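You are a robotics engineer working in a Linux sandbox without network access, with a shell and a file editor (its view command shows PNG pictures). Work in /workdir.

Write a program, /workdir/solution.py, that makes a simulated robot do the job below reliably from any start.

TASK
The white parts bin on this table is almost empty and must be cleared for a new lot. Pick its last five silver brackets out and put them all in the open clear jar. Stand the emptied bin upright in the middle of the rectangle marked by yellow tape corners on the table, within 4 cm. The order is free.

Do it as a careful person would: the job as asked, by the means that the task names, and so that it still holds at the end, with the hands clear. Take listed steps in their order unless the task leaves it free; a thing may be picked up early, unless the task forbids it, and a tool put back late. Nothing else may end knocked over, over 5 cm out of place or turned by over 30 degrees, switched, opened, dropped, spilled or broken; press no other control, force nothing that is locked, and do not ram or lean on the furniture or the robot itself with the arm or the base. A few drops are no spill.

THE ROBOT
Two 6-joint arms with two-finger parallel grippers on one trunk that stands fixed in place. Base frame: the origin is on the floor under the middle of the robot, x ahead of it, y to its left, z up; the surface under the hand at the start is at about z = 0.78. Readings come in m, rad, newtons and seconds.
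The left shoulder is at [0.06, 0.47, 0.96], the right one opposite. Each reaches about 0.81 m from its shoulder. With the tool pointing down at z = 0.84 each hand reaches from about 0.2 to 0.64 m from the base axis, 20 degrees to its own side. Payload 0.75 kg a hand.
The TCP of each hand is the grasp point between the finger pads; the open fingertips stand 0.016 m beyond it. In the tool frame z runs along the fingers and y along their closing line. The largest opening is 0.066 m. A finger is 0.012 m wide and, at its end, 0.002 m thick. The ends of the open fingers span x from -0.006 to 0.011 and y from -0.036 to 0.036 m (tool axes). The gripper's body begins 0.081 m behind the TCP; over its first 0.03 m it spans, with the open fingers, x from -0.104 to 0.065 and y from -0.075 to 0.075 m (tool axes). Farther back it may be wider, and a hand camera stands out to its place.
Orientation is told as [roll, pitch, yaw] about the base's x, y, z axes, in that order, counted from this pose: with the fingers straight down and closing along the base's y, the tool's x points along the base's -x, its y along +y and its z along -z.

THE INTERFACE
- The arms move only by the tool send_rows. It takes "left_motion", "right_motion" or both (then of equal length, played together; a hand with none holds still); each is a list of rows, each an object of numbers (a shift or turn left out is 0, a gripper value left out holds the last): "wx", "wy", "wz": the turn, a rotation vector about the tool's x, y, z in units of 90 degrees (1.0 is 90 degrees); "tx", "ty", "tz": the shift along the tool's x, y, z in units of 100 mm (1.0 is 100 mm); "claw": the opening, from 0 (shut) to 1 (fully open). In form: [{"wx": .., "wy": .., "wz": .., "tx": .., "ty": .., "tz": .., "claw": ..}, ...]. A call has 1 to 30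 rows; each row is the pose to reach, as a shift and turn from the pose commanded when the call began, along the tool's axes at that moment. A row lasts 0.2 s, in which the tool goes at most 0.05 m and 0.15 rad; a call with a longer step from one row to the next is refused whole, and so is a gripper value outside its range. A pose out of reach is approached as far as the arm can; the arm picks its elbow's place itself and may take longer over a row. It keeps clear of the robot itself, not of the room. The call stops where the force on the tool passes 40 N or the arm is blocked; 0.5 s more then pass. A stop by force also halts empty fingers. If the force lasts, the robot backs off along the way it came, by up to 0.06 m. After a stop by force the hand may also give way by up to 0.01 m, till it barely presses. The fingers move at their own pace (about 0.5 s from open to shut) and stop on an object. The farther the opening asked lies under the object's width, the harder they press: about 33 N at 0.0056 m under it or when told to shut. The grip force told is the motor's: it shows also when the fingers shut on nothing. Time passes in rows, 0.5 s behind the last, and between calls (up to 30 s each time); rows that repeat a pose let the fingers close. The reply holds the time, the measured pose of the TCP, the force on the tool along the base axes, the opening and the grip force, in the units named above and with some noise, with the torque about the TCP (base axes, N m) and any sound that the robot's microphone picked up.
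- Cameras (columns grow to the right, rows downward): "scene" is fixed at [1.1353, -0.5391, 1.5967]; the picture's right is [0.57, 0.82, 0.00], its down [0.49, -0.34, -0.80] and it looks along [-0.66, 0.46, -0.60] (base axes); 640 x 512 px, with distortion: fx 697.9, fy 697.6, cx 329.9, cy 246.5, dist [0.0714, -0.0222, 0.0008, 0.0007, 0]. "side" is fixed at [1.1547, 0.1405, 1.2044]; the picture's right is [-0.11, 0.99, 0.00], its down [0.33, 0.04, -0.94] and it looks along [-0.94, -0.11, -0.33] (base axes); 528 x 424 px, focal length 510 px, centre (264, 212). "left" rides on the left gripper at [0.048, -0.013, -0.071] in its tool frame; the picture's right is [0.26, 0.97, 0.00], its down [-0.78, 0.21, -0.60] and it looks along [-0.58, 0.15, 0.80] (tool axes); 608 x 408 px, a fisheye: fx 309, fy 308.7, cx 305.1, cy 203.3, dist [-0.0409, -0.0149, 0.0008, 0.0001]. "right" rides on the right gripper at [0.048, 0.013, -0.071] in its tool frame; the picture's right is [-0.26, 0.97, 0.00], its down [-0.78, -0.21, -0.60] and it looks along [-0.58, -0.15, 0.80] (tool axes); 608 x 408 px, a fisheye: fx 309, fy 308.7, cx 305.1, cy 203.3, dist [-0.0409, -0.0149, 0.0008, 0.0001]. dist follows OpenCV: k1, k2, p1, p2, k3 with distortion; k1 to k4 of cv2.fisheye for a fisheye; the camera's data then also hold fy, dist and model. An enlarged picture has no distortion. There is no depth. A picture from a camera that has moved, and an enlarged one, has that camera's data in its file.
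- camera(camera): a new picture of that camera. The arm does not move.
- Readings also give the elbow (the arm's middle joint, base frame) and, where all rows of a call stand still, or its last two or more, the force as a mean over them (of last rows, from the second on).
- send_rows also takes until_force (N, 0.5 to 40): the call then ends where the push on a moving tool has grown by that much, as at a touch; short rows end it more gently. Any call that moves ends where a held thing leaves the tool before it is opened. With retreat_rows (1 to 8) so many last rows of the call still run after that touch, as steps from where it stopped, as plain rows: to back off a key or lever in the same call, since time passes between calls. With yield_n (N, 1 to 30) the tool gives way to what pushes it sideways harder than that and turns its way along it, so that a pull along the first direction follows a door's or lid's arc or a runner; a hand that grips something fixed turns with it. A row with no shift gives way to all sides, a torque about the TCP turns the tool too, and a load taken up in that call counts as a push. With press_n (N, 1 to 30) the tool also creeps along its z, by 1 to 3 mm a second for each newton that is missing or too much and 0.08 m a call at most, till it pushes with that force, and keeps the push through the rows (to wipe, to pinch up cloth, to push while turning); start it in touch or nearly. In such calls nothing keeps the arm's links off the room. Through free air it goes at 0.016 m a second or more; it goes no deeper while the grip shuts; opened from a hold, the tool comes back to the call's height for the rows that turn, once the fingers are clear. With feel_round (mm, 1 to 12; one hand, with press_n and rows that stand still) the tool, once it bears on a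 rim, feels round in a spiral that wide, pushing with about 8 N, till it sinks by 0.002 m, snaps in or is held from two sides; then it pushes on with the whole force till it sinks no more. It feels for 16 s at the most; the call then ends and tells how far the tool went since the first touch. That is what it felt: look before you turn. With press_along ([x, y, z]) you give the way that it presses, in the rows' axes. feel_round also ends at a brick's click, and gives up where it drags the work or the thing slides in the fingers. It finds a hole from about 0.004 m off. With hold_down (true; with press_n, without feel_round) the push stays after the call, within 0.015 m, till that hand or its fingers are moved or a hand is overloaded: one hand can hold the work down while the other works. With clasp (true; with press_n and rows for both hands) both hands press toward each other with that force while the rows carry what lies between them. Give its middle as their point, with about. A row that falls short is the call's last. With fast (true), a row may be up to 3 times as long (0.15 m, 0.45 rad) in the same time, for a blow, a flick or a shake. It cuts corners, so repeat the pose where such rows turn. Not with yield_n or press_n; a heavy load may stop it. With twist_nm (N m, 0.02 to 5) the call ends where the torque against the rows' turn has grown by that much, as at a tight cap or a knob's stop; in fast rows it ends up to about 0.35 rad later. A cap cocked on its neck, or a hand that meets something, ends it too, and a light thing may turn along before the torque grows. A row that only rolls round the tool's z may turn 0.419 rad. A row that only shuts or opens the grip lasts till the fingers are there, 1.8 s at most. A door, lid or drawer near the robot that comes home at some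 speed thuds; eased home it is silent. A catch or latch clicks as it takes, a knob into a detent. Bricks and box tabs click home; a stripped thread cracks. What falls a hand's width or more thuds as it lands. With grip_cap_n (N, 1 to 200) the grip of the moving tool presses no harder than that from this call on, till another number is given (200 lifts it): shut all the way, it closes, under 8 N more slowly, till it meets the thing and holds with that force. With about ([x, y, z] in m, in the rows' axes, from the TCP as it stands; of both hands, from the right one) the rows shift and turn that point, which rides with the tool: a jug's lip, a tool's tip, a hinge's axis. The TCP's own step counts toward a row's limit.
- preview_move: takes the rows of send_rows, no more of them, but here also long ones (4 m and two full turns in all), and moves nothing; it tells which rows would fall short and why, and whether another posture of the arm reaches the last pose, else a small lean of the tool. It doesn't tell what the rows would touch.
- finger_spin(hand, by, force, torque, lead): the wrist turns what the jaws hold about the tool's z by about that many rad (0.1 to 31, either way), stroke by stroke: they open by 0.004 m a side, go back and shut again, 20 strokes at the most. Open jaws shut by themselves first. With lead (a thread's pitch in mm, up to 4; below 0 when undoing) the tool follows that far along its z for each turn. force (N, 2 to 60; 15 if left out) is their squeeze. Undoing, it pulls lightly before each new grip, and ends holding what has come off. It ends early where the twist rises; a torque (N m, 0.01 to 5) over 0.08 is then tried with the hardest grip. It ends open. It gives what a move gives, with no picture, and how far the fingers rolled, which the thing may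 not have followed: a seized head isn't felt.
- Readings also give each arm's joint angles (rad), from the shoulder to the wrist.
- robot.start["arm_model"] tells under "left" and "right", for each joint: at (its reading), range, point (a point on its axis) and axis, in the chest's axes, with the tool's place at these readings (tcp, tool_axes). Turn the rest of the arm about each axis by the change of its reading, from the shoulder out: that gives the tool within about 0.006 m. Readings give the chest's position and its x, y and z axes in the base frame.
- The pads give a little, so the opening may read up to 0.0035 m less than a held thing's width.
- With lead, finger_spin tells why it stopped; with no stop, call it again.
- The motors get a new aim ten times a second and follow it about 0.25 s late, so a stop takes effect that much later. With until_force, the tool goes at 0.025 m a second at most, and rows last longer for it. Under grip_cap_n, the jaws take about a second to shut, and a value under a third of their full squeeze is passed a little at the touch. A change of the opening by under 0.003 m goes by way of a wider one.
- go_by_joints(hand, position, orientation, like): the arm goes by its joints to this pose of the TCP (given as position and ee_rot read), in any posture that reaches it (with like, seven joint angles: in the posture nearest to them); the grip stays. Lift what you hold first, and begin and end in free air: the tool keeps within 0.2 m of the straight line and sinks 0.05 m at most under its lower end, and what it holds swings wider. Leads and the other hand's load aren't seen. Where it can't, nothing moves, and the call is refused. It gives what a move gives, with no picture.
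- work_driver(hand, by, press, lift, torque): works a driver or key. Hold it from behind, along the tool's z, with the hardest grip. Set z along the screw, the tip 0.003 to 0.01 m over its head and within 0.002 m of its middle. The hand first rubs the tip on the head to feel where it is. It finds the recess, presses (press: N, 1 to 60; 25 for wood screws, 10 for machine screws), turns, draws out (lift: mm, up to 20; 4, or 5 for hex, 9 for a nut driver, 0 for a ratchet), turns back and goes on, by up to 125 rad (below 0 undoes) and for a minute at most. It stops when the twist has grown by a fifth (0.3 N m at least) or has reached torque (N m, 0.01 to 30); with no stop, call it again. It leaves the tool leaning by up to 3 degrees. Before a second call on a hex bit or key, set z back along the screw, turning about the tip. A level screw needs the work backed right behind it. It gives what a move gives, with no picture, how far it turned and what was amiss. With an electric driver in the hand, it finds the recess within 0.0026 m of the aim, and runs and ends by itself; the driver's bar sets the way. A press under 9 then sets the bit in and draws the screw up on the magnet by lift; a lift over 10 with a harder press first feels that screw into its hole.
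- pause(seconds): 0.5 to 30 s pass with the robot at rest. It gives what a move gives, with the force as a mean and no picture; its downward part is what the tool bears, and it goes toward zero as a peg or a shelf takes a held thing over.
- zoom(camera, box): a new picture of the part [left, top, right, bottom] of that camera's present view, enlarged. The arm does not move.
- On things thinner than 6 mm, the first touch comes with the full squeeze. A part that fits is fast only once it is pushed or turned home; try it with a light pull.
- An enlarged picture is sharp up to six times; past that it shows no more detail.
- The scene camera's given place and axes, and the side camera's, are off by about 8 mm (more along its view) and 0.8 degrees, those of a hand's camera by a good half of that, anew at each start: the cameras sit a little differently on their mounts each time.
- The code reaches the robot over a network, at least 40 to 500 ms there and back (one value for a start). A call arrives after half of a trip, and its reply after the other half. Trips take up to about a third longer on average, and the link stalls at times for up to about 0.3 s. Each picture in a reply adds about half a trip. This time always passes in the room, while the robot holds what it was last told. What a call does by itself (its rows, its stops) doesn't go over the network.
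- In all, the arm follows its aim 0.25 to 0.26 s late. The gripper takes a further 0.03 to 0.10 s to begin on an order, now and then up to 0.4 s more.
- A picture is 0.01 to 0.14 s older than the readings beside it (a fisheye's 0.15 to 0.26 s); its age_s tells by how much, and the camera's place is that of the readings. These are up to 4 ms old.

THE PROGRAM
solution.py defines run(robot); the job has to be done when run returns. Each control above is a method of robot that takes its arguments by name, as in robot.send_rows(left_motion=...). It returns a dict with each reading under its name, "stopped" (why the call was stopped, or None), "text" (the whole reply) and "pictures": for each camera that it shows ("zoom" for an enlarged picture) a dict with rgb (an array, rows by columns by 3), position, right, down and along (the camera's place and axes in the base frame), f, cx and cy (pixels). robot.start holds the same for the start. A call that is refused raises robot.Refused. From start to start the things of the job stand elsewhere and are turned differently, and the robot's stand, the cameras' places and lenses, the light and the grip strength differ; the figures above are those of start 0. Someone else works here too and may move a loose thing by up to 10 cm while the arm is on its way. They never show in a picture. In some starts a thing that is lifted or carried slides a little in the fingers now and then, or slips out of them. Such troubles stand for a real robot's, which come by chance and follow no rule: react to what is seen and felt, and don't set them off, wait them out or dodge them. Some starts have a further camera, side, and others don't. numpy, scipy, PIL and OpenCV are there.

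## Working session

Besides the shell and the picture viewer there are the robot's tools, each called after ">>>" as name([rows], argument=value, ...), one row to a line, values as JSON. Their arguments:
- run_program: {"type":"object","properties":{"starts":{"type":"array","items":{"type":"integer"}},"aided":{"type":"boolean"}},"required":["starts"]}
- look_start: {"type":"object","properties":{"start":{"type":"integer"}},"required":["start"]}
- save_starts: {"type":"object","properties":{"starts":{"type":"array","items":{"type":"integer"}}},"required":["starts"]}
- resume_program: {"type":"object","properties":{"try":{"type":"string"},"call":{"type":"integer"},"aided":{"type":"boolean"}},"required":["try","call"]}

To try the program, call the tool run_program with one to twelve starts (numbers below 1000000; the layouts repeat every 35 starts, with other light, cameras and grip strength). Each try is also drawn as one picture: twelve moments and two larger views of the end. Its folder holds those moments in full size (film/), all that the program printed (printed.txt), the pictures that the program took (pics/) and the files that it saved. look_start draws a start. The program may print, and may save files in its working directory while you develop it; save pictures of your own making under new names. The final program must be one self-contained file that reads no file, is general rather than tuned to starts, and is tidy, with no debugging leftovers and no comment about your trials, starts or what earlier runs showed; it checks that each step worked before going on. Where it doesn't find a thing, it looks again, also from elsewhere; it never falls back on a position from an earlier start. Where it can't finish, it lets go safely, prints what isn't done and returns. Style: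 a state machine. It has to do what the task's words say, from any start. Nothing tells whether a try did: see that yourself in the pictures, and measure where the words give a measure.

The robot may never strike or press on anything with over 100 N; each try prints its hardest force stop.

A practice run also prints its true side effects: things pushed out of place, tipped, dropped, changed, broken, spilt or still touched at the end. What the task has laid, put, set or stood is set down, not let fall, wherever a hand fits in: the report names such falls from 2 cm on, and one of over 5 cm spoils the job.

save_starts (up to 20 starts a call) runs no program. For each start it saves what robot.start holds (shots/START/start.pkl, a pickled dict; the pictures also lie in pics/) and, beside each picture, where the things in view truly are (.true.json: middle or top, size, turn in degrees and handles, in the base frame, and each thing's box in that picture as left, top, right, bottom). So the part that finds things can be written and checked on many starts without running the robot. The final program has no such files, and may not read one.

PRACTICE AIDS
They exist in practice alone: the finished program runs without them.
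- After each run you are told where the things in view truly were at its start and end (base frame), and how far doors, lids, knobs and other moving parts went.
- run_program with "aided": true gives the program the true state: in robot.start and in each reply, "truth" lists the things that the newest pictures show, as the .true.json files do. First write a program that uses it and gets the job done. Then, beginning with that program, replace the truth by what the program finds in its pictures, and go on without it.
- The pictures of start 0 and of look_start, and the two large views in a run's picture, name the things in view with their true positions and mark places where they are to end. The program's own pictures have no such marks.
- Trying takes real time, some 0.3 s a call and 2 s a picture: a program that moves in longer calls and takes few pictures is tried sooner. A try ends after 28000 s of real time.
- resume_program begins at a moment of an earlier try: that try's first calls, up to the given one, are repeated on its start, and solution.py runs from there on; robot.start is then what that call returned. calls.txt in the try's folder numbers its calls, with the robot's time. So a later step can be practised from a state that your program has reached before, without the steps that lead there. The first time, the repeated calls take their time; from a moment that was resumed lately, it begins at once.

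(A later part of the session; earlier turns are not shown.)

View /workdir/v/a.png

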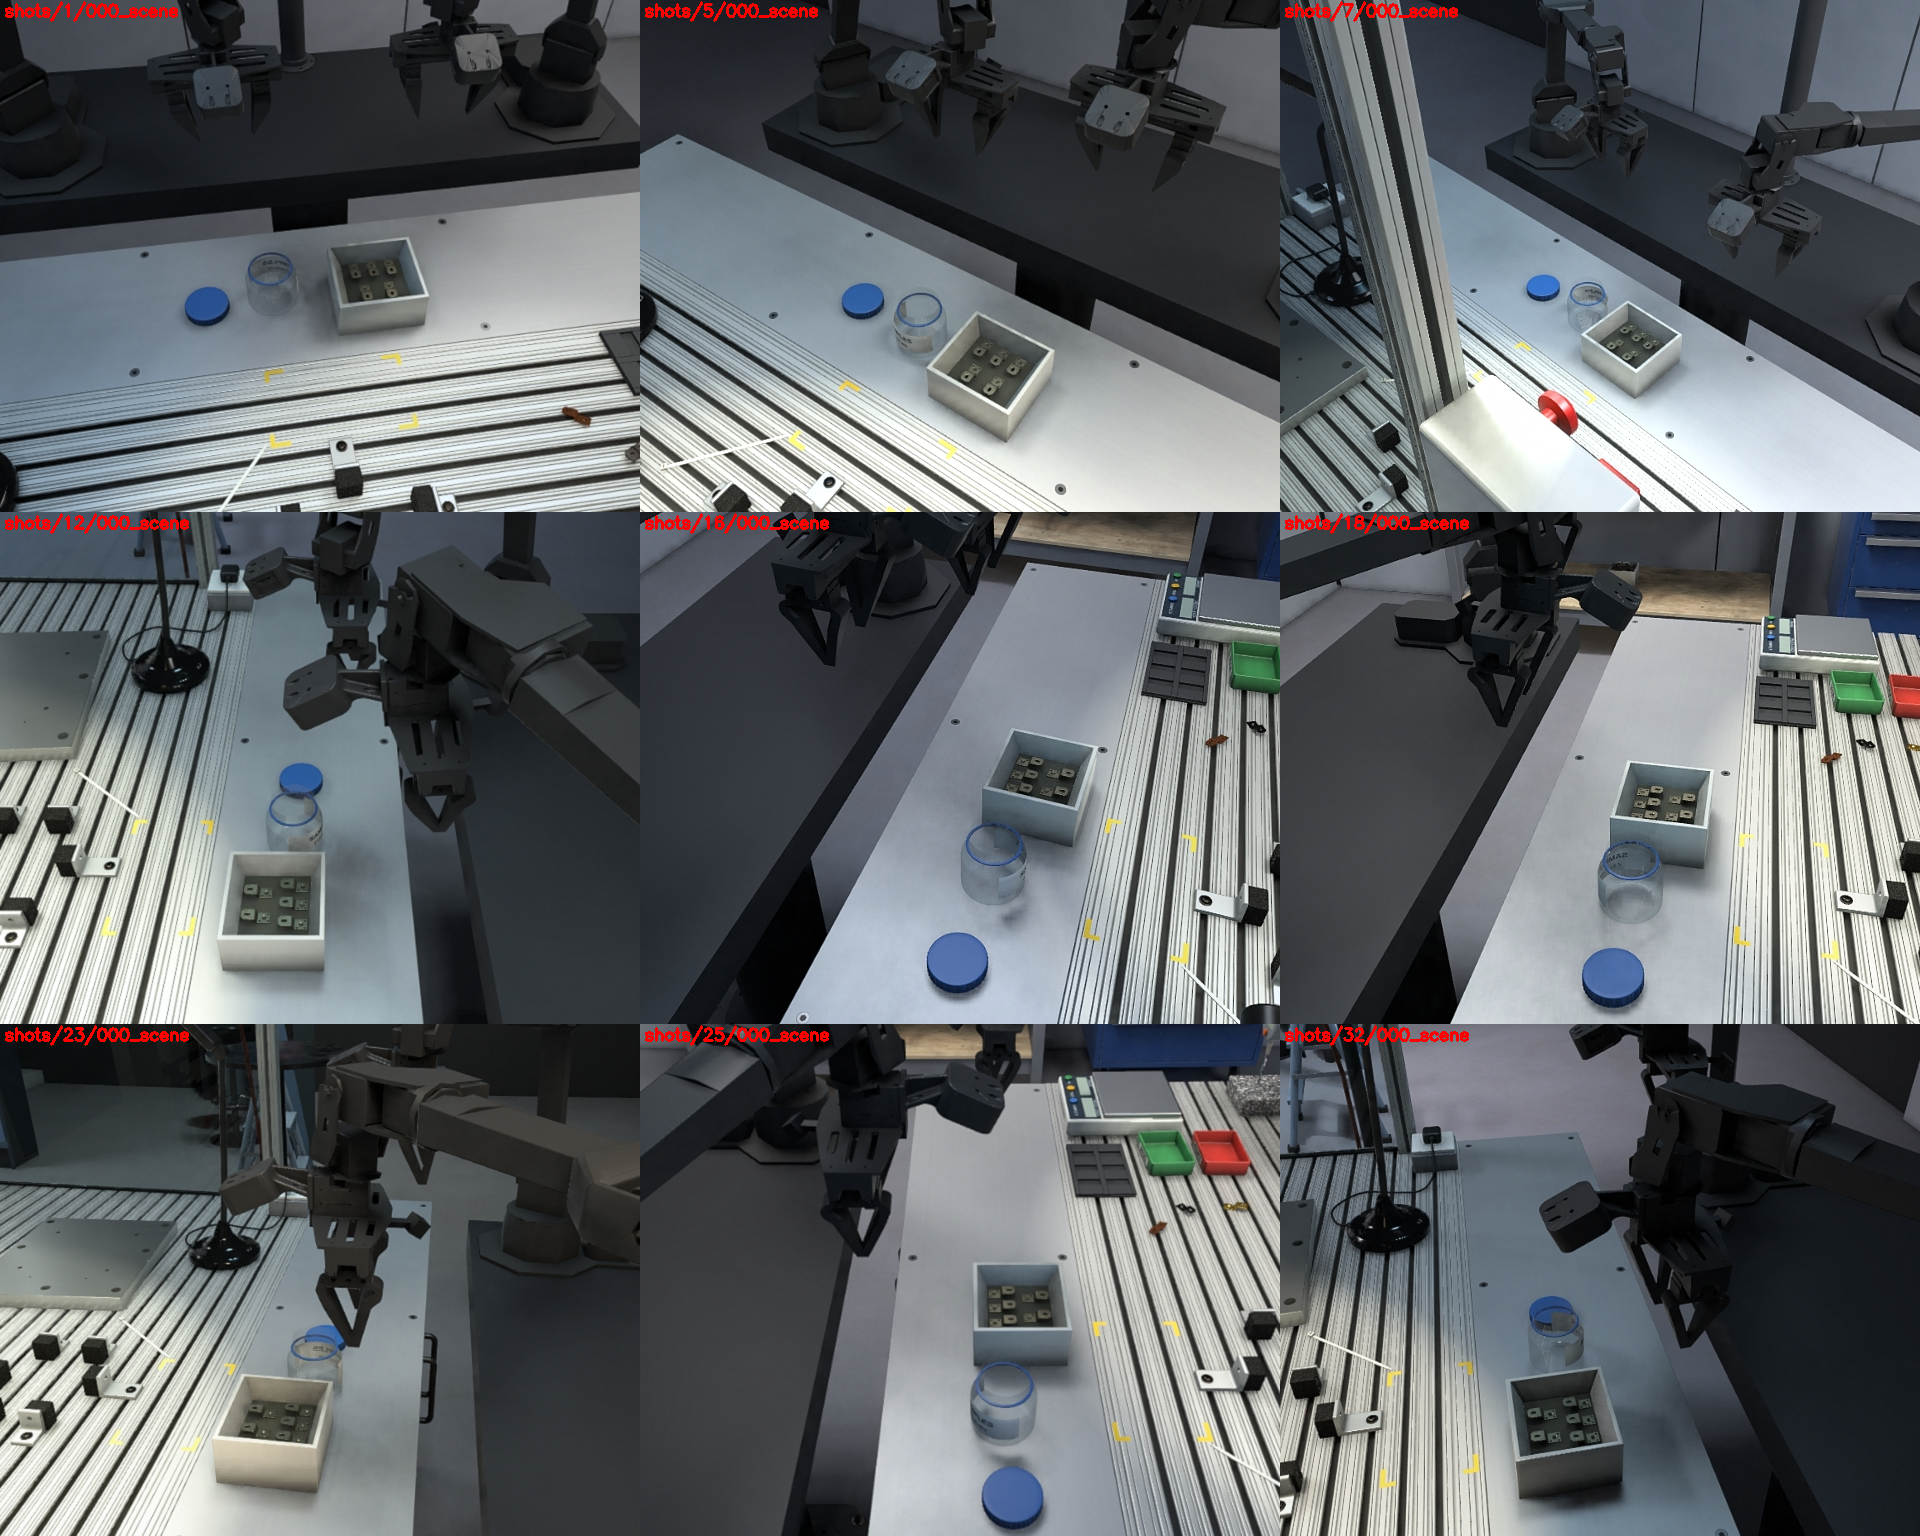

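View /workdir/v/b.png

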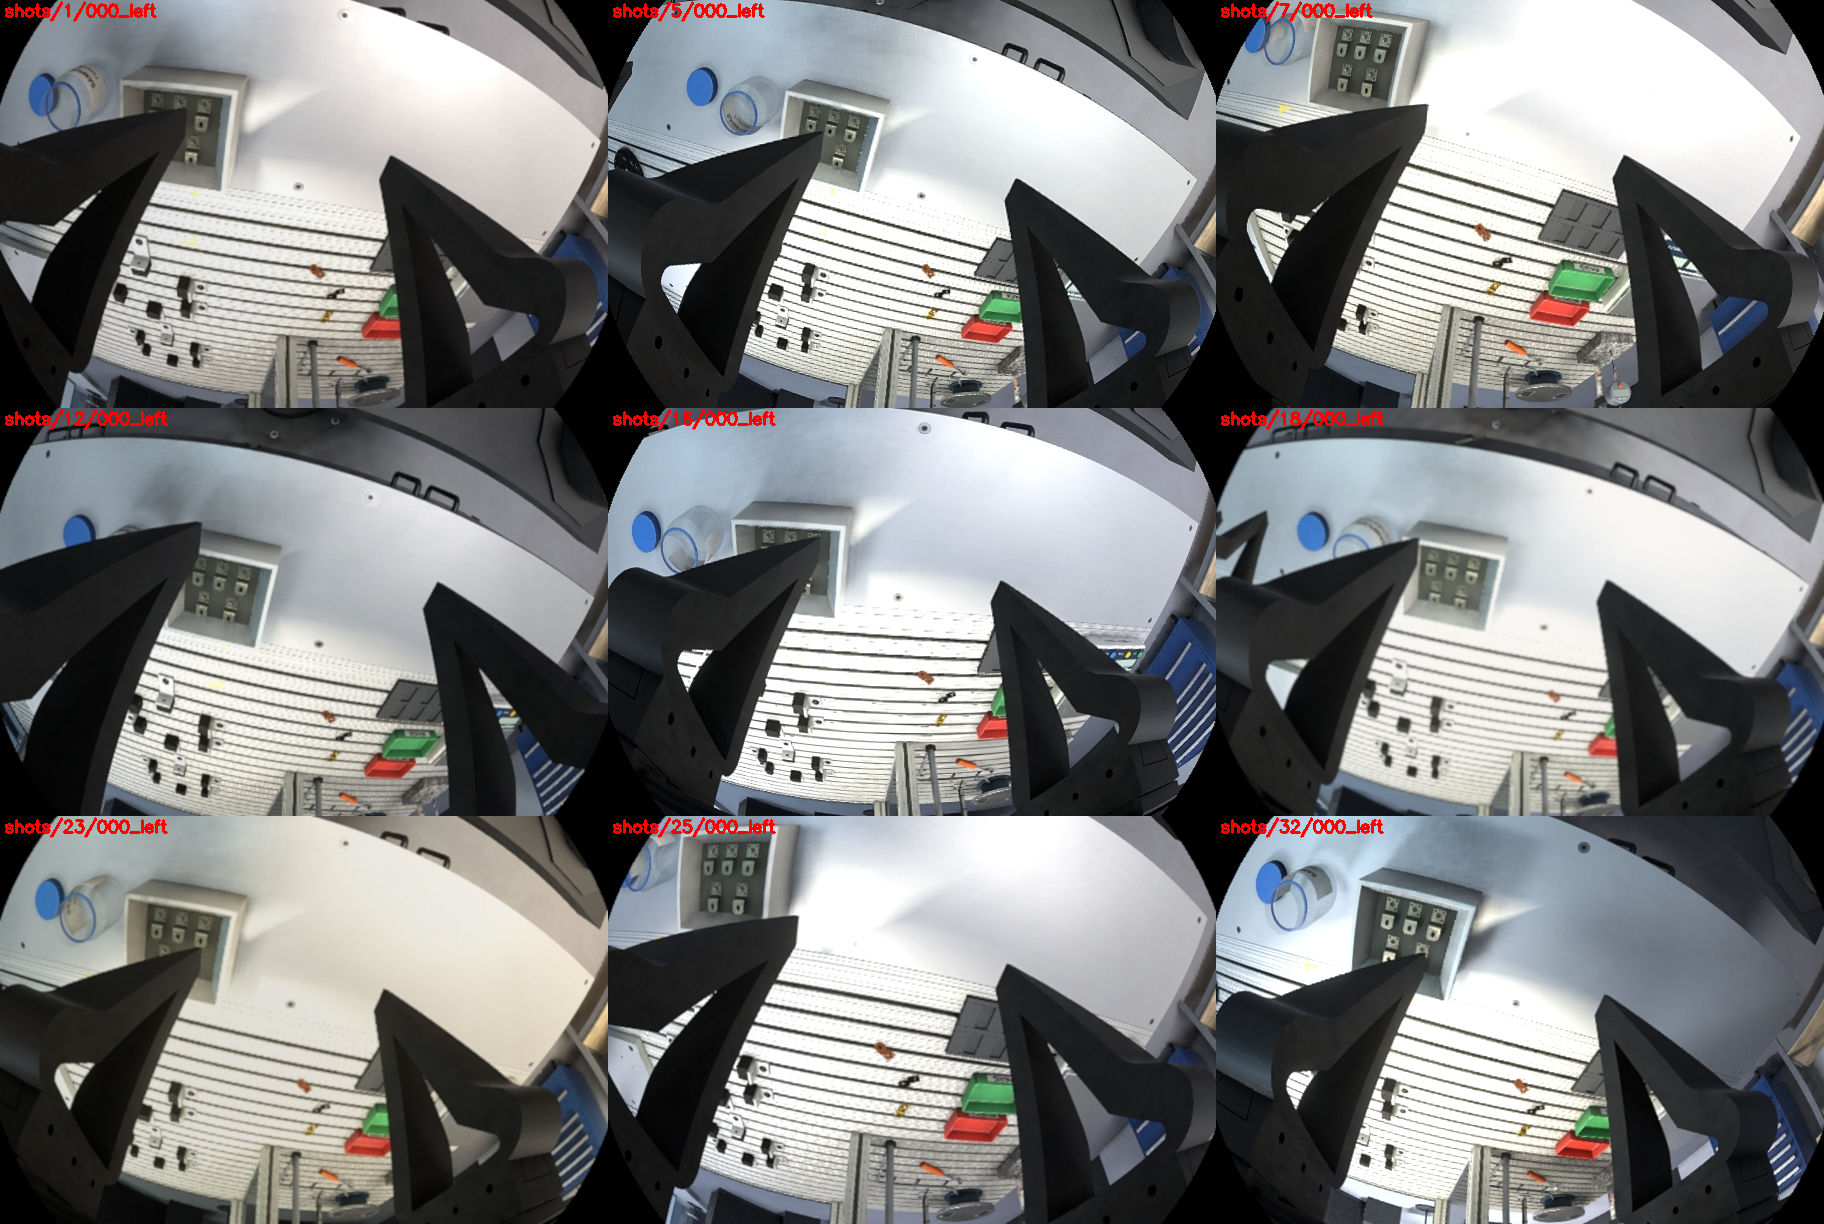

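```bash
cd /workdir; cat > lib0.py <<'E'
import numpy as np, cv2, pickle
from scipy.spatial.transform import Rotation as Rot
DOWN=np.diag([-1.,1.,-1.])
def rot_of(rpy): return Rot.from_euler('xyz',rpy).as_matrix()@DOWN
class Arm:
    def __init__(s,robot,name):
        s.r=robot;s.n=name;st=robot.start
        s.p=np.array(st[name+'_position']);s.R=rot_of(st[name+'_ee_rot']);s.last=st
    def move(s,p,R=None,claw=None,step=0.03,hold=1,**kw):
        R=s.R if R is None else R
        d=s.R.T@(np.array(p)-s.p); w=Rot.from_matrix(s.R.T@R).as_rotvec()
        n=int(max(1,np.ceil(np.linalg.norm(d)/step),np.ceil(np.linalg.norm(w)/0.12)))
        rows=[]
        for i in list(range(1,n+1))+[n]*hold:
            a=i/n
            row=dict(zip(['tx','ty','tz'],map(float,d*a*10)));row.update(zip(['wx','wy','wz'],map(float,w*a/(np.pi/2))))
            if claw is not None: row['claw']=claw
            rows.append(row)
        s.last=s.r.send_rows(**{s.n+'_motion':rows},**kw)
        s.p=np.array(p,float);s.R=R
        print(s.n,'cmd',s.p.round(4),'got',s.last[s.n+'_position'],s.last[s.n+'_ee_rot'],s.last[s.n+'_wrist_force'],s.last[s.n+'_grip_width'],s.last['stopped'],list(s.last['pictures']))
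        return s.last
def px(pic,P):
    d=np.array(P)-pic['position']; x,y,z=d@pic['right'],d@pic['down'],d@pic['along']
    return np.array([pic['cx']+pic['f']*x/z,pic['cy']+pic['f']*y/z])
E
cat > probe1.py <<'E'
def run(robot):
    T={t['name']:t for t in robot.start['truth']} if isinstance(robot.start['truth'],list) else robot.start['truth']
    print(robot.start['truth'])
    print([m for m in dir(robot)])
    b=np.array(T['white parts bin']['centre']); j=np.array(T['sample jar']['centre'])
    sc=robot.start['pictures']['scene']
    u=px(sc,b); r=robot.zoom(camera='scene',box=[int(u[0]-70),int(u[1]-56),int(u[0]+70),int(u[1]+56)])
    print(r['text']); print({k:(v if k!='rgb' else v.shape) for k,v in r['pictures']['zoom'].items()}); print(r.keys())
    sc=robot.start['pictures']['side']
    u=px(sc,j); r=robot.zoom(camera='side',box=[int(u[0]-50),int(u[1]-40),int(u[0]+50),int(u[1]+40)])
    L=Arm(robot,'left');Rr=Arm(robot,'right')
    Rr.move([0.3,-0.25,1.05],DOWN)
    r=L.move([b[0]-0.02,b[1],0.93],DOWN,claw=0.4)
    print(r['text']); print(r.keys())
    r=robot.camera(camera='left'); print(r['text']); print({k:(v if k!='rgb' else v.shape) for k,v in r['pictures']['left'].items()})
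    r=robot.zoom(camera='left',box=[200,20,440,180]); print({k:(v if k!='rgb' else v.shape) for k,v in r['pictures']['zoom'].items()})
    r=L.move([b[0]-0.02,b[1],0.87],DOWN,claw=0.4)
    r=robot.camera(camera='left')
    r=robot.zoom(camera='left',box=[200,60,440,220])
    sc=robot.start['pictures']['side']
    u=px(sc,[b[0],b[1],0.9]); r=robot.zoom(camera='side',box=[int(u[0]-90),int(u[1]-72),int(u[0]+90),int(u[1]+72)])
    r=L.move([b[0]-0.02,b[1],0.87],DOWN,claw=0.0,hold=3)
    r=robot.camera(camera='left')
    r=robot.zoom(camera='side',box=[int(u[0]-90),int(u[1]-72),int(u[0]+90),int(u[1]+72)])
    print(r['truth'])
E
cat lib0.py probe1.py > solution.py
```

```text
(no output)
```

>>> run_program(starts=[1], aided=true)

```text
start 1: the program ran to its end; ended at 11 s after 13 calls; force stops 0; side effects: none; picture: runs/003_start1/film.png
truly, at the start (base frame, m): steel bracket middle [0.398, 0.05, 0.824], turned 0.0 degrees; sample jar middle [0.394, -0.101, 0.821], turned -115.0 degrees; steel bracket middle [0.398, 0.077, 0.824], turned 0.0 degrees; steel bracket middle [0.398, 0.023, 0.824], turned 0.0 degrees; steel bracket middle [0.442, 0.068, 0.824], turned 0.0 degrees; steel bracket middle [0.442, 0.032, 0.824], turned 0.0 degrees; white parts bin middle [0.42, 0.05, 0.813], turned -90.0 degrees; yellow tape marks top [0.578, -0.03, 0.78], turned -90.0 degrees; jar lid middle [0.4, -0.2, 0.787], turned -90.0 degrees; rusty bracket middle [0.65, 0.265, 0.784], turned -127.0 degrees
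truly, at the end (base frame, m): steel bracket middle [0.398, 0.05, 0.824], turned 0.0 degrees; sample jar middle [0.394, -0.101, 0.821], turned -115.0 degrees; steel bracket middle [0.398, 0.077, 0.824], turned 0.0 degrees; steel bracket middle [0.398, 0.023, 0.824], turned 0.0 degrees; steel bracket middle [0.442, 0.068, 0.824], turned 0.0 degrees; steel bracket middle [0.442, 0.032, 0.824], turned 0.0 degrees; white parts bin middle [0.42, 0.05, 0.813], turned -90.0 degrees; yellow tape marks top [0.578, -0.03, 0.78], turned -90.0 degrees; jar lid middle [0.4, -0.2, 0.787], turned -90.0 degrees; rusty bracket middle [0.65, 0.265, 0.784], turned -127.0 degrees; cable tie middle [0.687, -0.178, 0.782], turned 140.0 degrees; black bracket middle [0.705, 0.315, 0.784], turned -65.0 degrees; pocket tray middle [0.582, 0.43, 0.784], turned -90.0 degrees
along': array([ 0.5748,  0.1511, -0.8042]), 'f': 309.0, 'cx': 305.1, 'cy': 203.3, 'fy': 308.7, 'dist': array([-0.0409, -0.0149,  0.0008,  0.0001]), 'model': 'fisheye', 'age_s': 0.241, 'rgb': (408, 608, 3)}
{'position': array([0.3521, 0.0404, 1.0036]), 'right': array([-2.550e-01,  9.669e-01, -8.000e-04]), 'down': array([0.7775, 0.2055, 0.5944]), 'along': array([ 0.5748,  0.151 , -0.8042]), 'f': 620.0, 'cx': 259.9, 'cy': 563.8, 'age_s': 0.233, 'rgb': (608, 608, 3)}
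left cmd [0.4  0.05 0.87] got [0.4019, 0.049, 0.877] [-0.009, -0.005, -0.001] [2.9, -4.4, 5.9] 0.0261 None []
left cmd [0.4  0.05 0.87] got [0.4015, 0.0493, 0.8756] [-0.007, -0.003, -0.001] [3.6, -4.5, 4.9] 0.0001 None []
[{'name': 'steel bracket', 'centre': [0.398, 0.05, 0.824], 'size': [0.034, 0.014, 0.009], 'yaw': 0.0, 'tilt': 0, 'foot_top_z': [0.82, 0.829]}, {'name': 'sample jar', 'centre': [0.394, -0.101, 0.821], 'size': [0.076, 0.076, 0.083], 'yaw': -115.0, 'tilt': 0, 'foot_top_z': [0.78, 0.863]}, {'name': 'steel bracket', 'centre': [0.398, 0.077, 0.824], 'size': [0.034, 0.014, 0.009], 'yaw': 0.0, 'tilt': 0, 'foot_top_z': [0.82, 0.829]}, {'name': 'steel bracket', 'centre': [0.398, 0.023, 0.824], 'size': [0.034, 0.014, 0.009], 'yaw': 0.0, 'tilt': 0, 'foot_top_z': [0.82, 0.829]}, {'name': 'steel bracket', 'centre': [0.442, 0.068, 0.824], 'size': [0.034, 0.014, 0.009], 'yaw': 0.0, 'tilt': 0, 'foot_top_z': [0.82, 0.829]}, {'name': 'steel bracket', 'centre': [0.442, 0.032, 0.824], 'size': [0.034, 0.014, 0.009], 'yaw': 0.0, 'tilt': 0, 'foot_top_z': [0.82, 0.829]}, {'name': 'white parts bin', 'centre': [0.42, 0.05, 0.813], 'size': [0.127, 0.12, 0.066], 'yaw': -90.0, 'tilt': 0, 'foot_top_z': [0.78, 0.846]}, {'name': 'yellow tape marks', 'top': [0.578, -0.03, 0.78], 'size': [0.19, 0.112], 'yaw': -90.0}, {'name': 'jar lid', 'centre': [0.4, -0.2, 0.787], 'size': [0.065, 0.064, 0.015], 'yaw': -90.0, 'tilt': 0, 'foot_top_z': [0.78, 0.795]}, {'name': 'rusty bracket', 'centre': [0.65, 0.265, 0.784], 'size': [0.034, 0.014, 0.009], 'yaw': -127.0, 'tilt': 22, 'foot_top_z': [0.774, 0.794]}, {'name': 'cable tie', 'centre': [0.687, -0.178, 0.782], 'size': [0.154, 0.007, 0.005], 'yaw': 140.0, 'tilt': 0, 'foot_top_z': [0.78, 0.785]}, {'name': 'black bracket', 'centre': [0.705, 0.315, 0.784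], 'size': [0.034, 0.014, 0.009], 'yaw': -65.0, 'tilt': 0, 'foot_top_z': [0.78, 0.789]}, {'name': 'pocket tray', 'centre': [0.582, 0.43, 0.784], 'size': [0.156, 0.1, 0.009], 'yaw': -90.0, 'tilt': 0, 'foot_top_z': [0.78, 0.789]}]
```

```bash
cd /workdir; ls -R runs/003_start1; cut -c1-600 runs/003_start1/printed.txt; cat runs/003_start1/calls.txt
```

```text
runs/003_start1:
calls.txt
film
film.png
pics
printed.txt
solution.py

runs/003_start1/film:
00_0s.png
01_0s.png
02_5s.png
03_5s.png
04_5s.png
05_5s.png
06_11s.png
07_11s.png
08_11s.png
09_11s.png
10_11s.png
11_11s.png

runs/003_start1/pics:
000_left.json
000_left.png
000_right.json
000_right.png
000_scene.json
000_scene.png
000_side.json
000_side.png
001_zoom.json
001_zoom.png
002_zoom.json
002_zoom.png
005_left.json
005_left.png
006_zoom.json
006_zoom.png
009_left.json
009_left.png
010_zoom.json
010_zoom.png
011_zoom.json
011_zoom.png
013_left.json
013_left.png
014_zoom.json
014_zoom.png
[{'name': 'steel bracket', 'centre': [0.398, 0.05, 0.824], 'size': [0.034, 0.014, 0.009], 'yaw': 0.0, 'tilt': 0, 'foot_top_z': [0.82, 0.829]}, {'name': 'sample jar', 'centre': [0.394, -0.101, 0.821], 'size': [0.076, 0.076, 0.083], 'yaw': -115.0, 'tilt': 0, 'foot_top_z': [0.78, 0.863]}, {'name': 'steel bracket', 'centre': [0.398, 0.077, 0.824], 'size': [0.034, 0.014, 0.009], 'yaw': 0.0, 'tilt': 0, 'foot_top_z': [0.82, 0.829]}, {'name': 'steel bracket', 'centre': [0.398, 0.023, 0.824], 'size': [0.034, 0.014, 0.009], 'yaw': 0.0, 'tilt': 0, 'foot_top_z': [0.82, 0.829]}, {'name': 'steel bracket', '
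['Refused', '__class__', '__delattr__', '__dict__', '__dir__', '__doc__', '__eq__', '__firstlineno__', '__format__', '__ge__', '__getattr__', '__getattribute__', '__getstate__', '__gt__', '__hash__', '__init__', '__init_subclass__', '__le__', '__lt__', '__module__', '__ne__', '__new__', '__reduce__', '__reduce_ex__', '__repr__', '__setattr__', '__sizeof__', '__static_attributes__', '__str__', '__subclasshook__', '__weakref__', '_answer', '_n', 'start']
4.58 times; it has an f, cx and cy of its own
{'position': array([ 0.9777, -0.0963,  1.4877]), 'right': array([0.1521, 0.9884, 0.    ]), 'down': array([ 0.7095, -0.1092, -0.6962]), 'along': array([-0.6881,  0.1059, -0.7179]), 'f': 2790.6, 'cx': 132.5, 'cy': 75.5, 'age_s': 0.044, 'rgb': (512, 640, 3)}
dict_keys(['stopped', 'text', '4.58 times; it has an f, cx and cy of its own', 'truth', 'pictures'])
right cmd [ 0.3  -0.25  1.05] got [0.2999, -0.2483, 1.0462] [-0.01, 0.014, -0.002] [10.5, 10.4, 5.7] 0.0662 None []
left cmd [0.4  0.05 0.93] got [0.3998, 0.052, 0.9327] [-0.002, 0.002, -0.002] [-15.9, 20.6, -5.6] 0.0261 None []
time: 4.7
left_position: [0.3998, 0.052, 0.9327]
left_ee_rot: [-0.002, 0.002, -0.002]
left_wrist_force: [-15.9, 20.6, -5.6]
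left_torque: [-0.26, -0.34, -0.05]
left_grip_width: 0.0261
left_grip_force: 0.1
left_joint angles: [0.887, 0.703, 0.0, 0.929, 0.002, 1.511, 0.885]
left_elbow: [0.2121, 0.2854, 1.1513]
right_position: [0.2997, -0.2484, 1.0461]
right_ee_rot: [-0.009, 0.014, -0.002]
right_wrist_force: [8.5, 8.3, 3.4]
right_torque: [-0.25, 0.14, -0.01]
right_grip_width: 0.0662
right_grip_force: 0.0
right_joint angles: [0.744, -0.096, 0.0, 1.73, 0.003, 1.525, 0.744]
right_elbow: [0.0822, -0.4492, 1.2642]
left joints allow a turn about the tool's z of: [3.84, -2.094]
chest position: [-0.0001, 0.0, 0.9598]
chest axes: [[1.0, 0.0, 0.0], [0.0, 1.0, 0.0], [0.0, 0.0, 1.0]]
dict_keys(['stopped', 'text', 'time', 'left_position', 'left_ee_rot', 'left_wrist_force', 'left_torque', 'left_grip_width', 'left_grip_force', 'left_joint angles', 'left_elbow', 'right_position', 'right_ee_rot', 'right_wrist_force', 'right_torque', 'right_grip_width', 'right_grip_force', 'right_joint angles', 'right_elbow', "left joints allow a turn about the tool's z of", 'chest position', 'chest axes', 'truth', 'pictures'])
taken
{'position': array([0.3521, 0.0404, 1.0036]), 'right': array([-2.551e-01,  9.669e-01, -6.000e-04]), 'down': array([0.7775, 0.2055, 0.5943]), 'along': array([ 0.5748,  0.1511, -0.8042]), 'f': 309.0, 'cx': 305.1, 'cy': 203.3, 'fy': 308.7, 'dist': array([-0.0409, -0.0149,  0.0008,  0.0001]), 'model': 'fisheye', 'age_s': 0.241, 'rgb': (408, 608, 3)}
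{'position': array([0.3521, 0.0404, 1.0036]), 'right': array([-2.550e-01,  9.669e-01, -8.000e-04]), 'down': array([0.7775, 0.2055, 0.5944]), 'along': array([ 0.5748,  0.151 , -0.8042]), 'f': 620.0, 'cx': 259.9, 'cy': 563.8, 'age_s': 0.233, 'rgb': (608, 608, 3)}
left cmd [0.4  0.05 0.87] got [0.4019, 0.049, 0.877] [-0.009, -0.005, -0.001] [2.9, -4.4, 5.9] 0.0261 None []
left cmd [0.4  0.05 0.87] got [0.4015, 0.0493, 0.8756] [-0.007, -0.003, -0.001] [3.6, -4.5, 4.9] 0.0001 None []
[{'name': 'steel bracket', 'centre': [0.398, 0.05, 0.824], 'size': [0.034, 0.014, 0.009], 'yaw': 0.0, 'tilt': 0, 'foot_top_z': [0.82, 0.829]}, {'name': 'sample jar', 'centre': [0.394, -0.101, 0.821], 'size': [0.076, 0.076, 0.083], 'yaw': -115.0, 'tilt': 0, 'foot_top_z': [0.78, 0.863]}, {'name': 'steel bracket', 'centre': [0.398, 0.077, 0.824], 'size': [0.034, 0.014, 0.009], 'yaw': 0.0, 'tilt': 0, 'foot_top_z': [0.82, 0.829]}, {'name': 'steel bracket', 'centre': [0.398, 0.023, 0.824], 'size': [0.034, 0.014, 0.009], 'yaw': 0.0, 'tilt': 0, 'foot_top_z': [0.82, 0.829]}, {'name': 'steel bracket', '
1 0.2 s zoom
2 0.6 s zoom
3 2.6 s send_rows
4 4.7 s send_rows
5 5.0 s camera
6 5.3 s zoom
7 7.0 s send_rows
8 7.3 s camera
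9 7.7 s zoom
10 8.1 s zoom
11 9.9 s send_rows
12 10.2 s camera
13 10.6 s zoom
```

View /workdir/runs/003_start1/film.png

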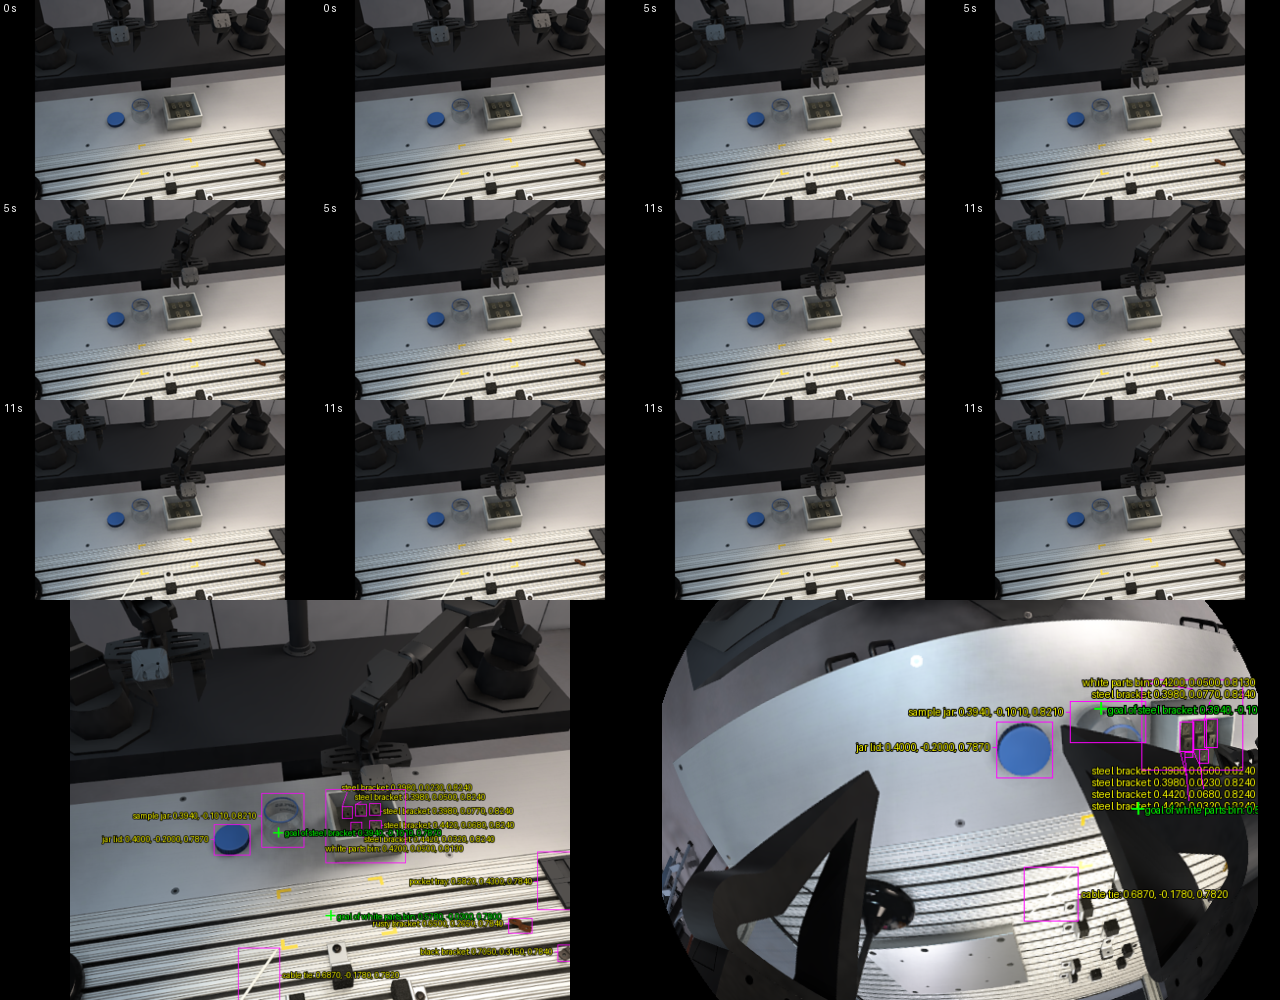

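```bash
cd /workdir; P=runs/003_start1/pics; python3 - <<'E'
import cv2,numpy as np
P='runs/003_start1/pics/'
def pad(f):
    i=cv2.imread(P+f); o=np.zeros((608,640,3),np.uint8); o[:i.shape[0],:i.shape[1]]=i; return o
fs=['001_zoom.png','002_zoom.png','005_left.png','006_zoom.png','009_left.png','010_zoom.png','011_zoom.png','013_left.png','014_zoom.png']
ims=[pad(f) for f in fs]
cv2.imwrite('v/a.png',np.vstack([np.hstack(ims[i:i+3]) for i in (0,3,6)]))
E
```

```text
(no output)
```

View /workdir/v/a.png

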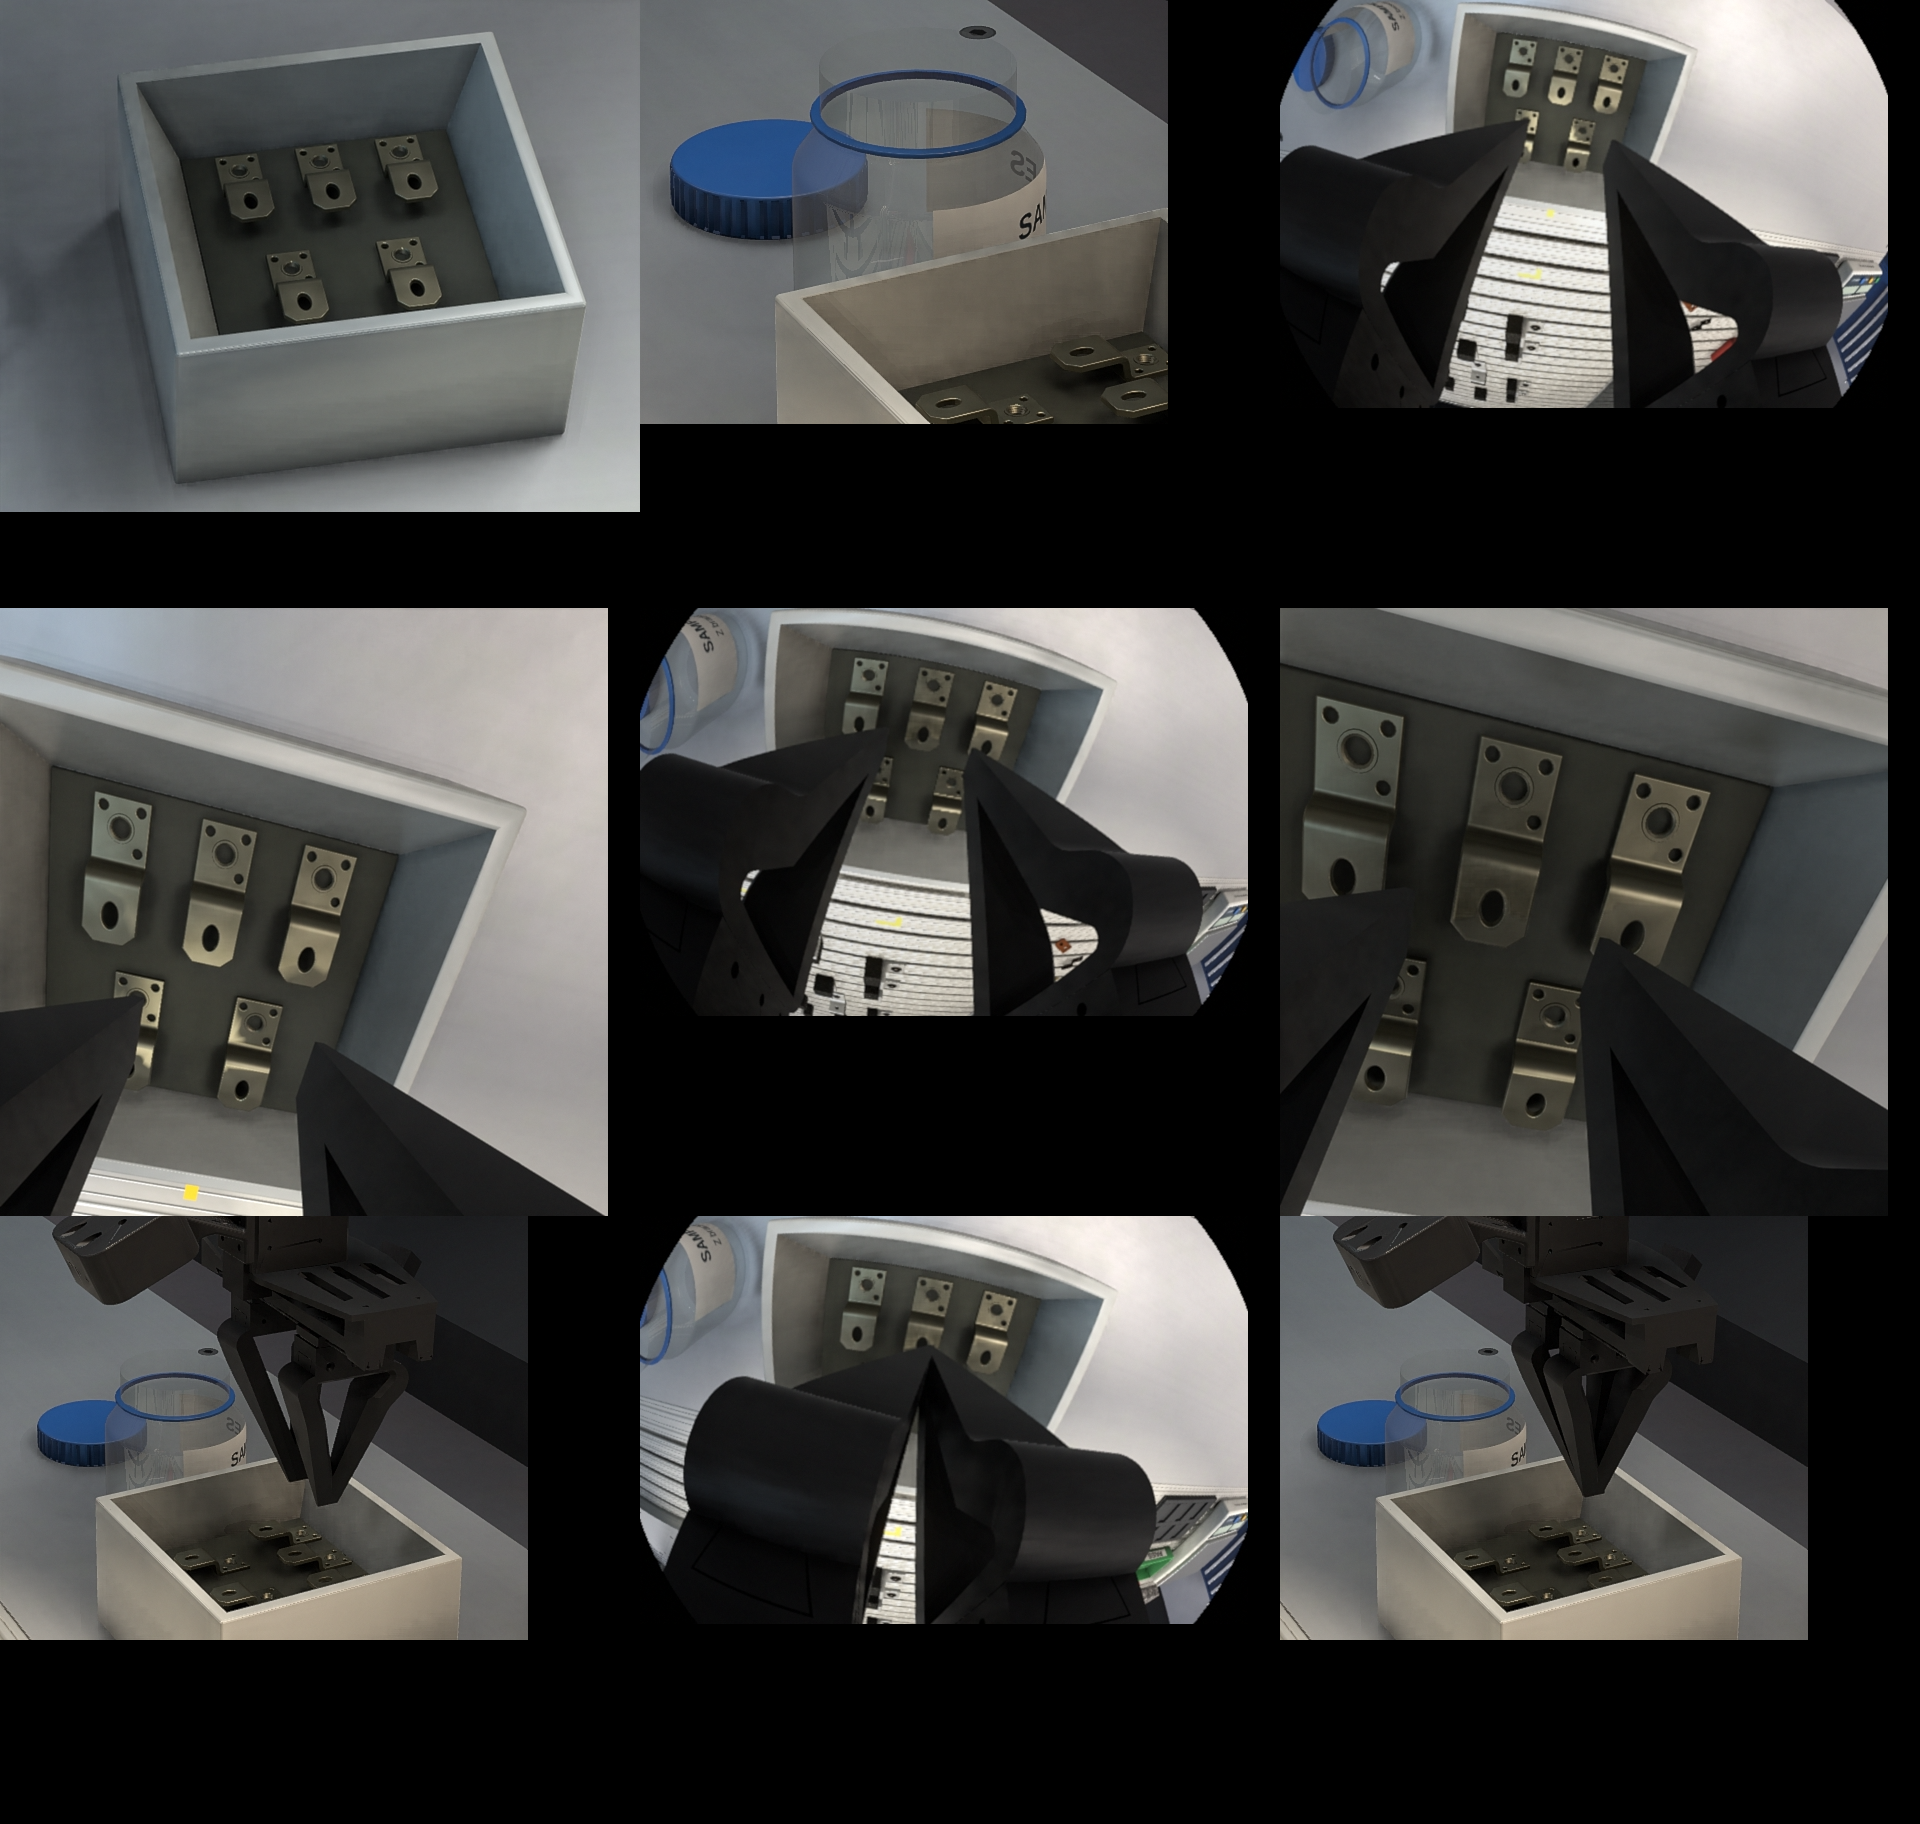

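```bash
cd /workdir; cat > probe2.py <<'E'
def zoom_at(robot,cam,P,w):
    sc=robot.start['pictures'][cam]
    u=px(sc,P); h=w*0.8
    H,W=sc['rgb'].shape[:2]
    u=np.clip(u,[w,h],[W-w,H-h])
    return robot.zoom(camera=cam,box=[int(u[0]-w),int(u[1]-h),int(u[0]+w),int(u[1]+h)])
def run(robot):
    T={t['name']:t for t in robot.start['truth']}
    b=np.array(T['white parts bin']['centre']); j=np.array(T['sample jar']['centre'])
    zoom_at(robot,'side',j,44); zoom_at(robot,'scene',j,54)
    zoom_at(robot,'side',b,60); zoom_at(robot,'scene',b,60)
    L=Arm(robot,'left');Rr=Arm(robot,'right')
    Rr.move([0.3,-0.25,1.05],DOWN)
    P=np.array([0.45,0.16,0.95])
    L.move(P,DOWN,claw=14/66,hold=3)
    zoom_at(robot,'side',P+[0,0,0.04],70)
    L.move(P,rot_of([0,0,-np.pi/2]),hold=3)
    zoom_at(robot,'side',P+[0,0,0.04],70)
    L.move(P,DOWN,hold=3)
    for c in (0,0.2,0.4,0.7,1):
        L.move(P,DOWN,claw=c,hold=4); robot.camera(camera='left')
    print('small steps')
    P=np.array([0.42,0.05,0.90]); L.move(P,DOWN,claw=0.4,hold=3)
    for k in range(3):
        r=robot.pause(seconds=1); print(r['left_position'],r['left_wrist_force'])
    for ax in range(3):
        for s in [1]*4+[-1]*8+[1]*4:
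            P[ax]+=0.002*s; L.move(P,DOWN,hold=1)
    for tgt in ([0.4,-0.1,0.9],[0.578,-0.03,0.85]):
        d=DOWN.T@(np.array(tgt)-L.p)*10
        print(robot.preview_move(left_motion=[dict(tx=d[0],ty=d[1],tz=d[2])])['text'])
E
cat lib0.py probe2.py > solution.py
```

```text
(no output)
```

>>> run_program(starts=[0], aided=true)

```text
start 0: the program ran to its end; ended at 85 s after 74 calls; force stops 0; side effects: none; picture: runs/004_start0/film.png
truly, at the start (base frame, m): steel bracket middle [0.398, 0.1, 0.824], turned 0.0 degrees; sample jar middle [0.398, -0.031, 0.821], turned 178.0 degrees; steel bracket middle [0.398, 0.127, 0.824], turned 0.0 degrees; steel bracket middle [0.398, 0.073, 0.824], turned 0.0 degrees; steel bracket middle [0.442, 0.118, 0.824], turned 0.0 degrees; steel bracket middle [0.442, 0.082, 0.824], turned 0.0 degrees; white parts bin middle [0.42, 0.1, 0.813], turned -90.0 degrees; yellow tape marks top [0.578, 0.02, 0.78], turned -90.0 degrees; jar lid middle [0.4, -0.15, 0.787], turned -90.0 degrees; rusty bracket middle [0.65, 0.315, 0.784], turned -127.0 degrees; pocket tray middle [0.582, 0.48, 0.784], turned -90.0 degrees
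truly, at the end (base frame, m): steel bracket middle [0.398, 0.1, 0.824], turned 0.0 degrees; sample jar middle [0.398, -0.031, 0.821], turned 178.0 degrees; steel bracket middle [0.398, 0.127, 0.824], turned 0.0 degrees; steel bracket middle [0.398, 0.073, 0.824], turned 0.0 degrees; steel bracket middle [0.442, 0.118, 0.824], turned 0.0 degrees; steel bracket middle [0.442, 0.082, 0.824], turned 0.0 degrees; white parts bin middle [0.42, 0.1, 0.813], turned -90.0 degrees; yellow tape marks top [0.578, 0.02, 0.78], turned -90.0 degrees; jar lid middle [0.4, -0.15, 0.787], turned -90.0 degrees; cable tie middle [0.687, -0.128, 0.782], turned 140.0 degrees; rusty bracket middle [0.65, 0.315, 0.784], turned -127.0 degrees; lamp head middle [0.665, -0.383, 1.235], turned to 45.0 degrees (shut -30.0, open 45.0); black bracket middle [0.705, 0.365, 0.784], turned -65.0 degrees
truly, parts that move: lamp button slides from 0 (shut) to 2 (open) mm: -0 at the start, -0 to -0 on the way, -0 at the end; lamp head turns from -30 (shut) to 45 (open) degrees: 45 at the start, 45 to 45 on the way, 45 at the end
211, 0.0439, 0.9003] [0.004, -0.003, 0.0] [7.3, -8.8, 5.5] 0.0259 None []
left cmd [0.42  0.046 0.9  ] got [0.4198, 0.0448, 0.8964] [0.009, 0.002, 0.0] [10.5, -12.0, 4.3] 0.0259 None []
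left cmd [0.42  0.048 0.9  ] got [0.4197, 0.0465, 0.8938] [0.012, 0.005, 0.002] [12.3, -15.1, 3.9] 0.0259 None []
left cmd [0.42 0.05 0.9 ] got [0.4193, 0.0497, 0.8885] [0.021, 0.012, 0.002] [16.2, -19.3, 1.5] 0.0259 None []
left cmd [0.42  0.05  0.902] got [0.4194, 0.0497, 0.8886] [0.021, 0.012, 0.002] [6.4, -7.2, -2.2] 0.0259 None []
left cmd [0.42  0.05  0.904] got [0.4191, 0.0502, 0.8889] [0.023, 0.014, 0.002] [-2.4, 2.4, -6.0] 0.0259 None []
left cmd [0.42  0.05  0.906] got [0.419, 0.0501, 0.8906] [0.023, 0.014, 0.002] [-7.0, 7.8, -5.8] 0.0259 None []
left cmd [0.42  0.05  0.908] got [0.4191, 0.0506, 0.8919] [0.024, 0.016, 0.002] [-6.5, 6.4, -7.5] 0.0259 None []
left cmd [0.42  0.05  0.906] got [0.4192, 0.0506, 0.8923] [0.024, 0.014, 0.002] [1.0, -2.0, -3.5] 0.0259 None []
left cmd [0.42  0.05  0.904] got [0.4196, 0.0502, 0.8918] [0.021, 0.012, 0.002] [16.9, -19.8, 2.4] 0.0259 None []
left cmd [0.42  0.05  0.902] got [0.4198, 0.0496, 0.8918] [0.019, 0.011, 0.002] [13.7, -16.9, 2.3] 0.0259 None []
left cmd [0.42 0.05 0.9 ] got [0.4194, 0.0503, 0.889] [0.019, 0.011, 0.004] [16.3, -19.3, 3.2] 0.0259 None []
left cmd [0.42  0.05  0.898] got [0.4198, 0.0499, 0.889] [0.017, 0.009, 0.004] [12.9, -15.5, 2.1] 0.0259 None []
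left cmd [0.42  0.05  0.896] got [0.4194, 0.0507, 0.8858] [0.019, 0.01, 0.003] [15.8, -18.1, 2.1] 0.0259 None []
left cmd [0.42  0.05  0.894] got [0.4197, 0.0504, 0.8855] [0.017, 0.009, 0.004] [14.5, -16.5, 1.5] 0.0259 None []
left cmd [0.42  0.05  0.892] got [0.42, 0.0501, 0.8851] [0.016, 0.007, 0.004] [13.6, -16.9, 2.1] 0.0259 None []
left cmd [0.42  0.05  0.894] got [0.4197, 0.0507, 0.8842] [0.017, 0.009, 0.004] [13.8, -17.7, 3.5] 0.0259 None []
left cmd [0.42  0.05  0.896] got [0.4198, 0.0508, 0.8843] [0.017, 0.009, 0.004] [3.9, -5.9, -1.5] 0.0259 None []
left cmd [0.42  0.05  0.898] got [0.4191, 0.0513, 0.8844] [0.019, 0.01, 0.003] [-1.9, 1.6, -4.8] 0.0259 None []
left cmd [0.42 0.05 0.9 ] got [0.4188, 0.0515, 0.8857] [0.023, 0.014, 0.003] [-7.6, 9.2, -6.1] 0.0259 None []
left hand would fall short: row 1 (row 1: the arm is stretched; short by 0.1 m and 0.0 rad; no clear posture reaches the last pose from here)
left hand would fall short: row 1 (row 1: the arm is stretched; short by 0.142 m and 0.0 rad; no clear posture reaches the last pose from here)
```

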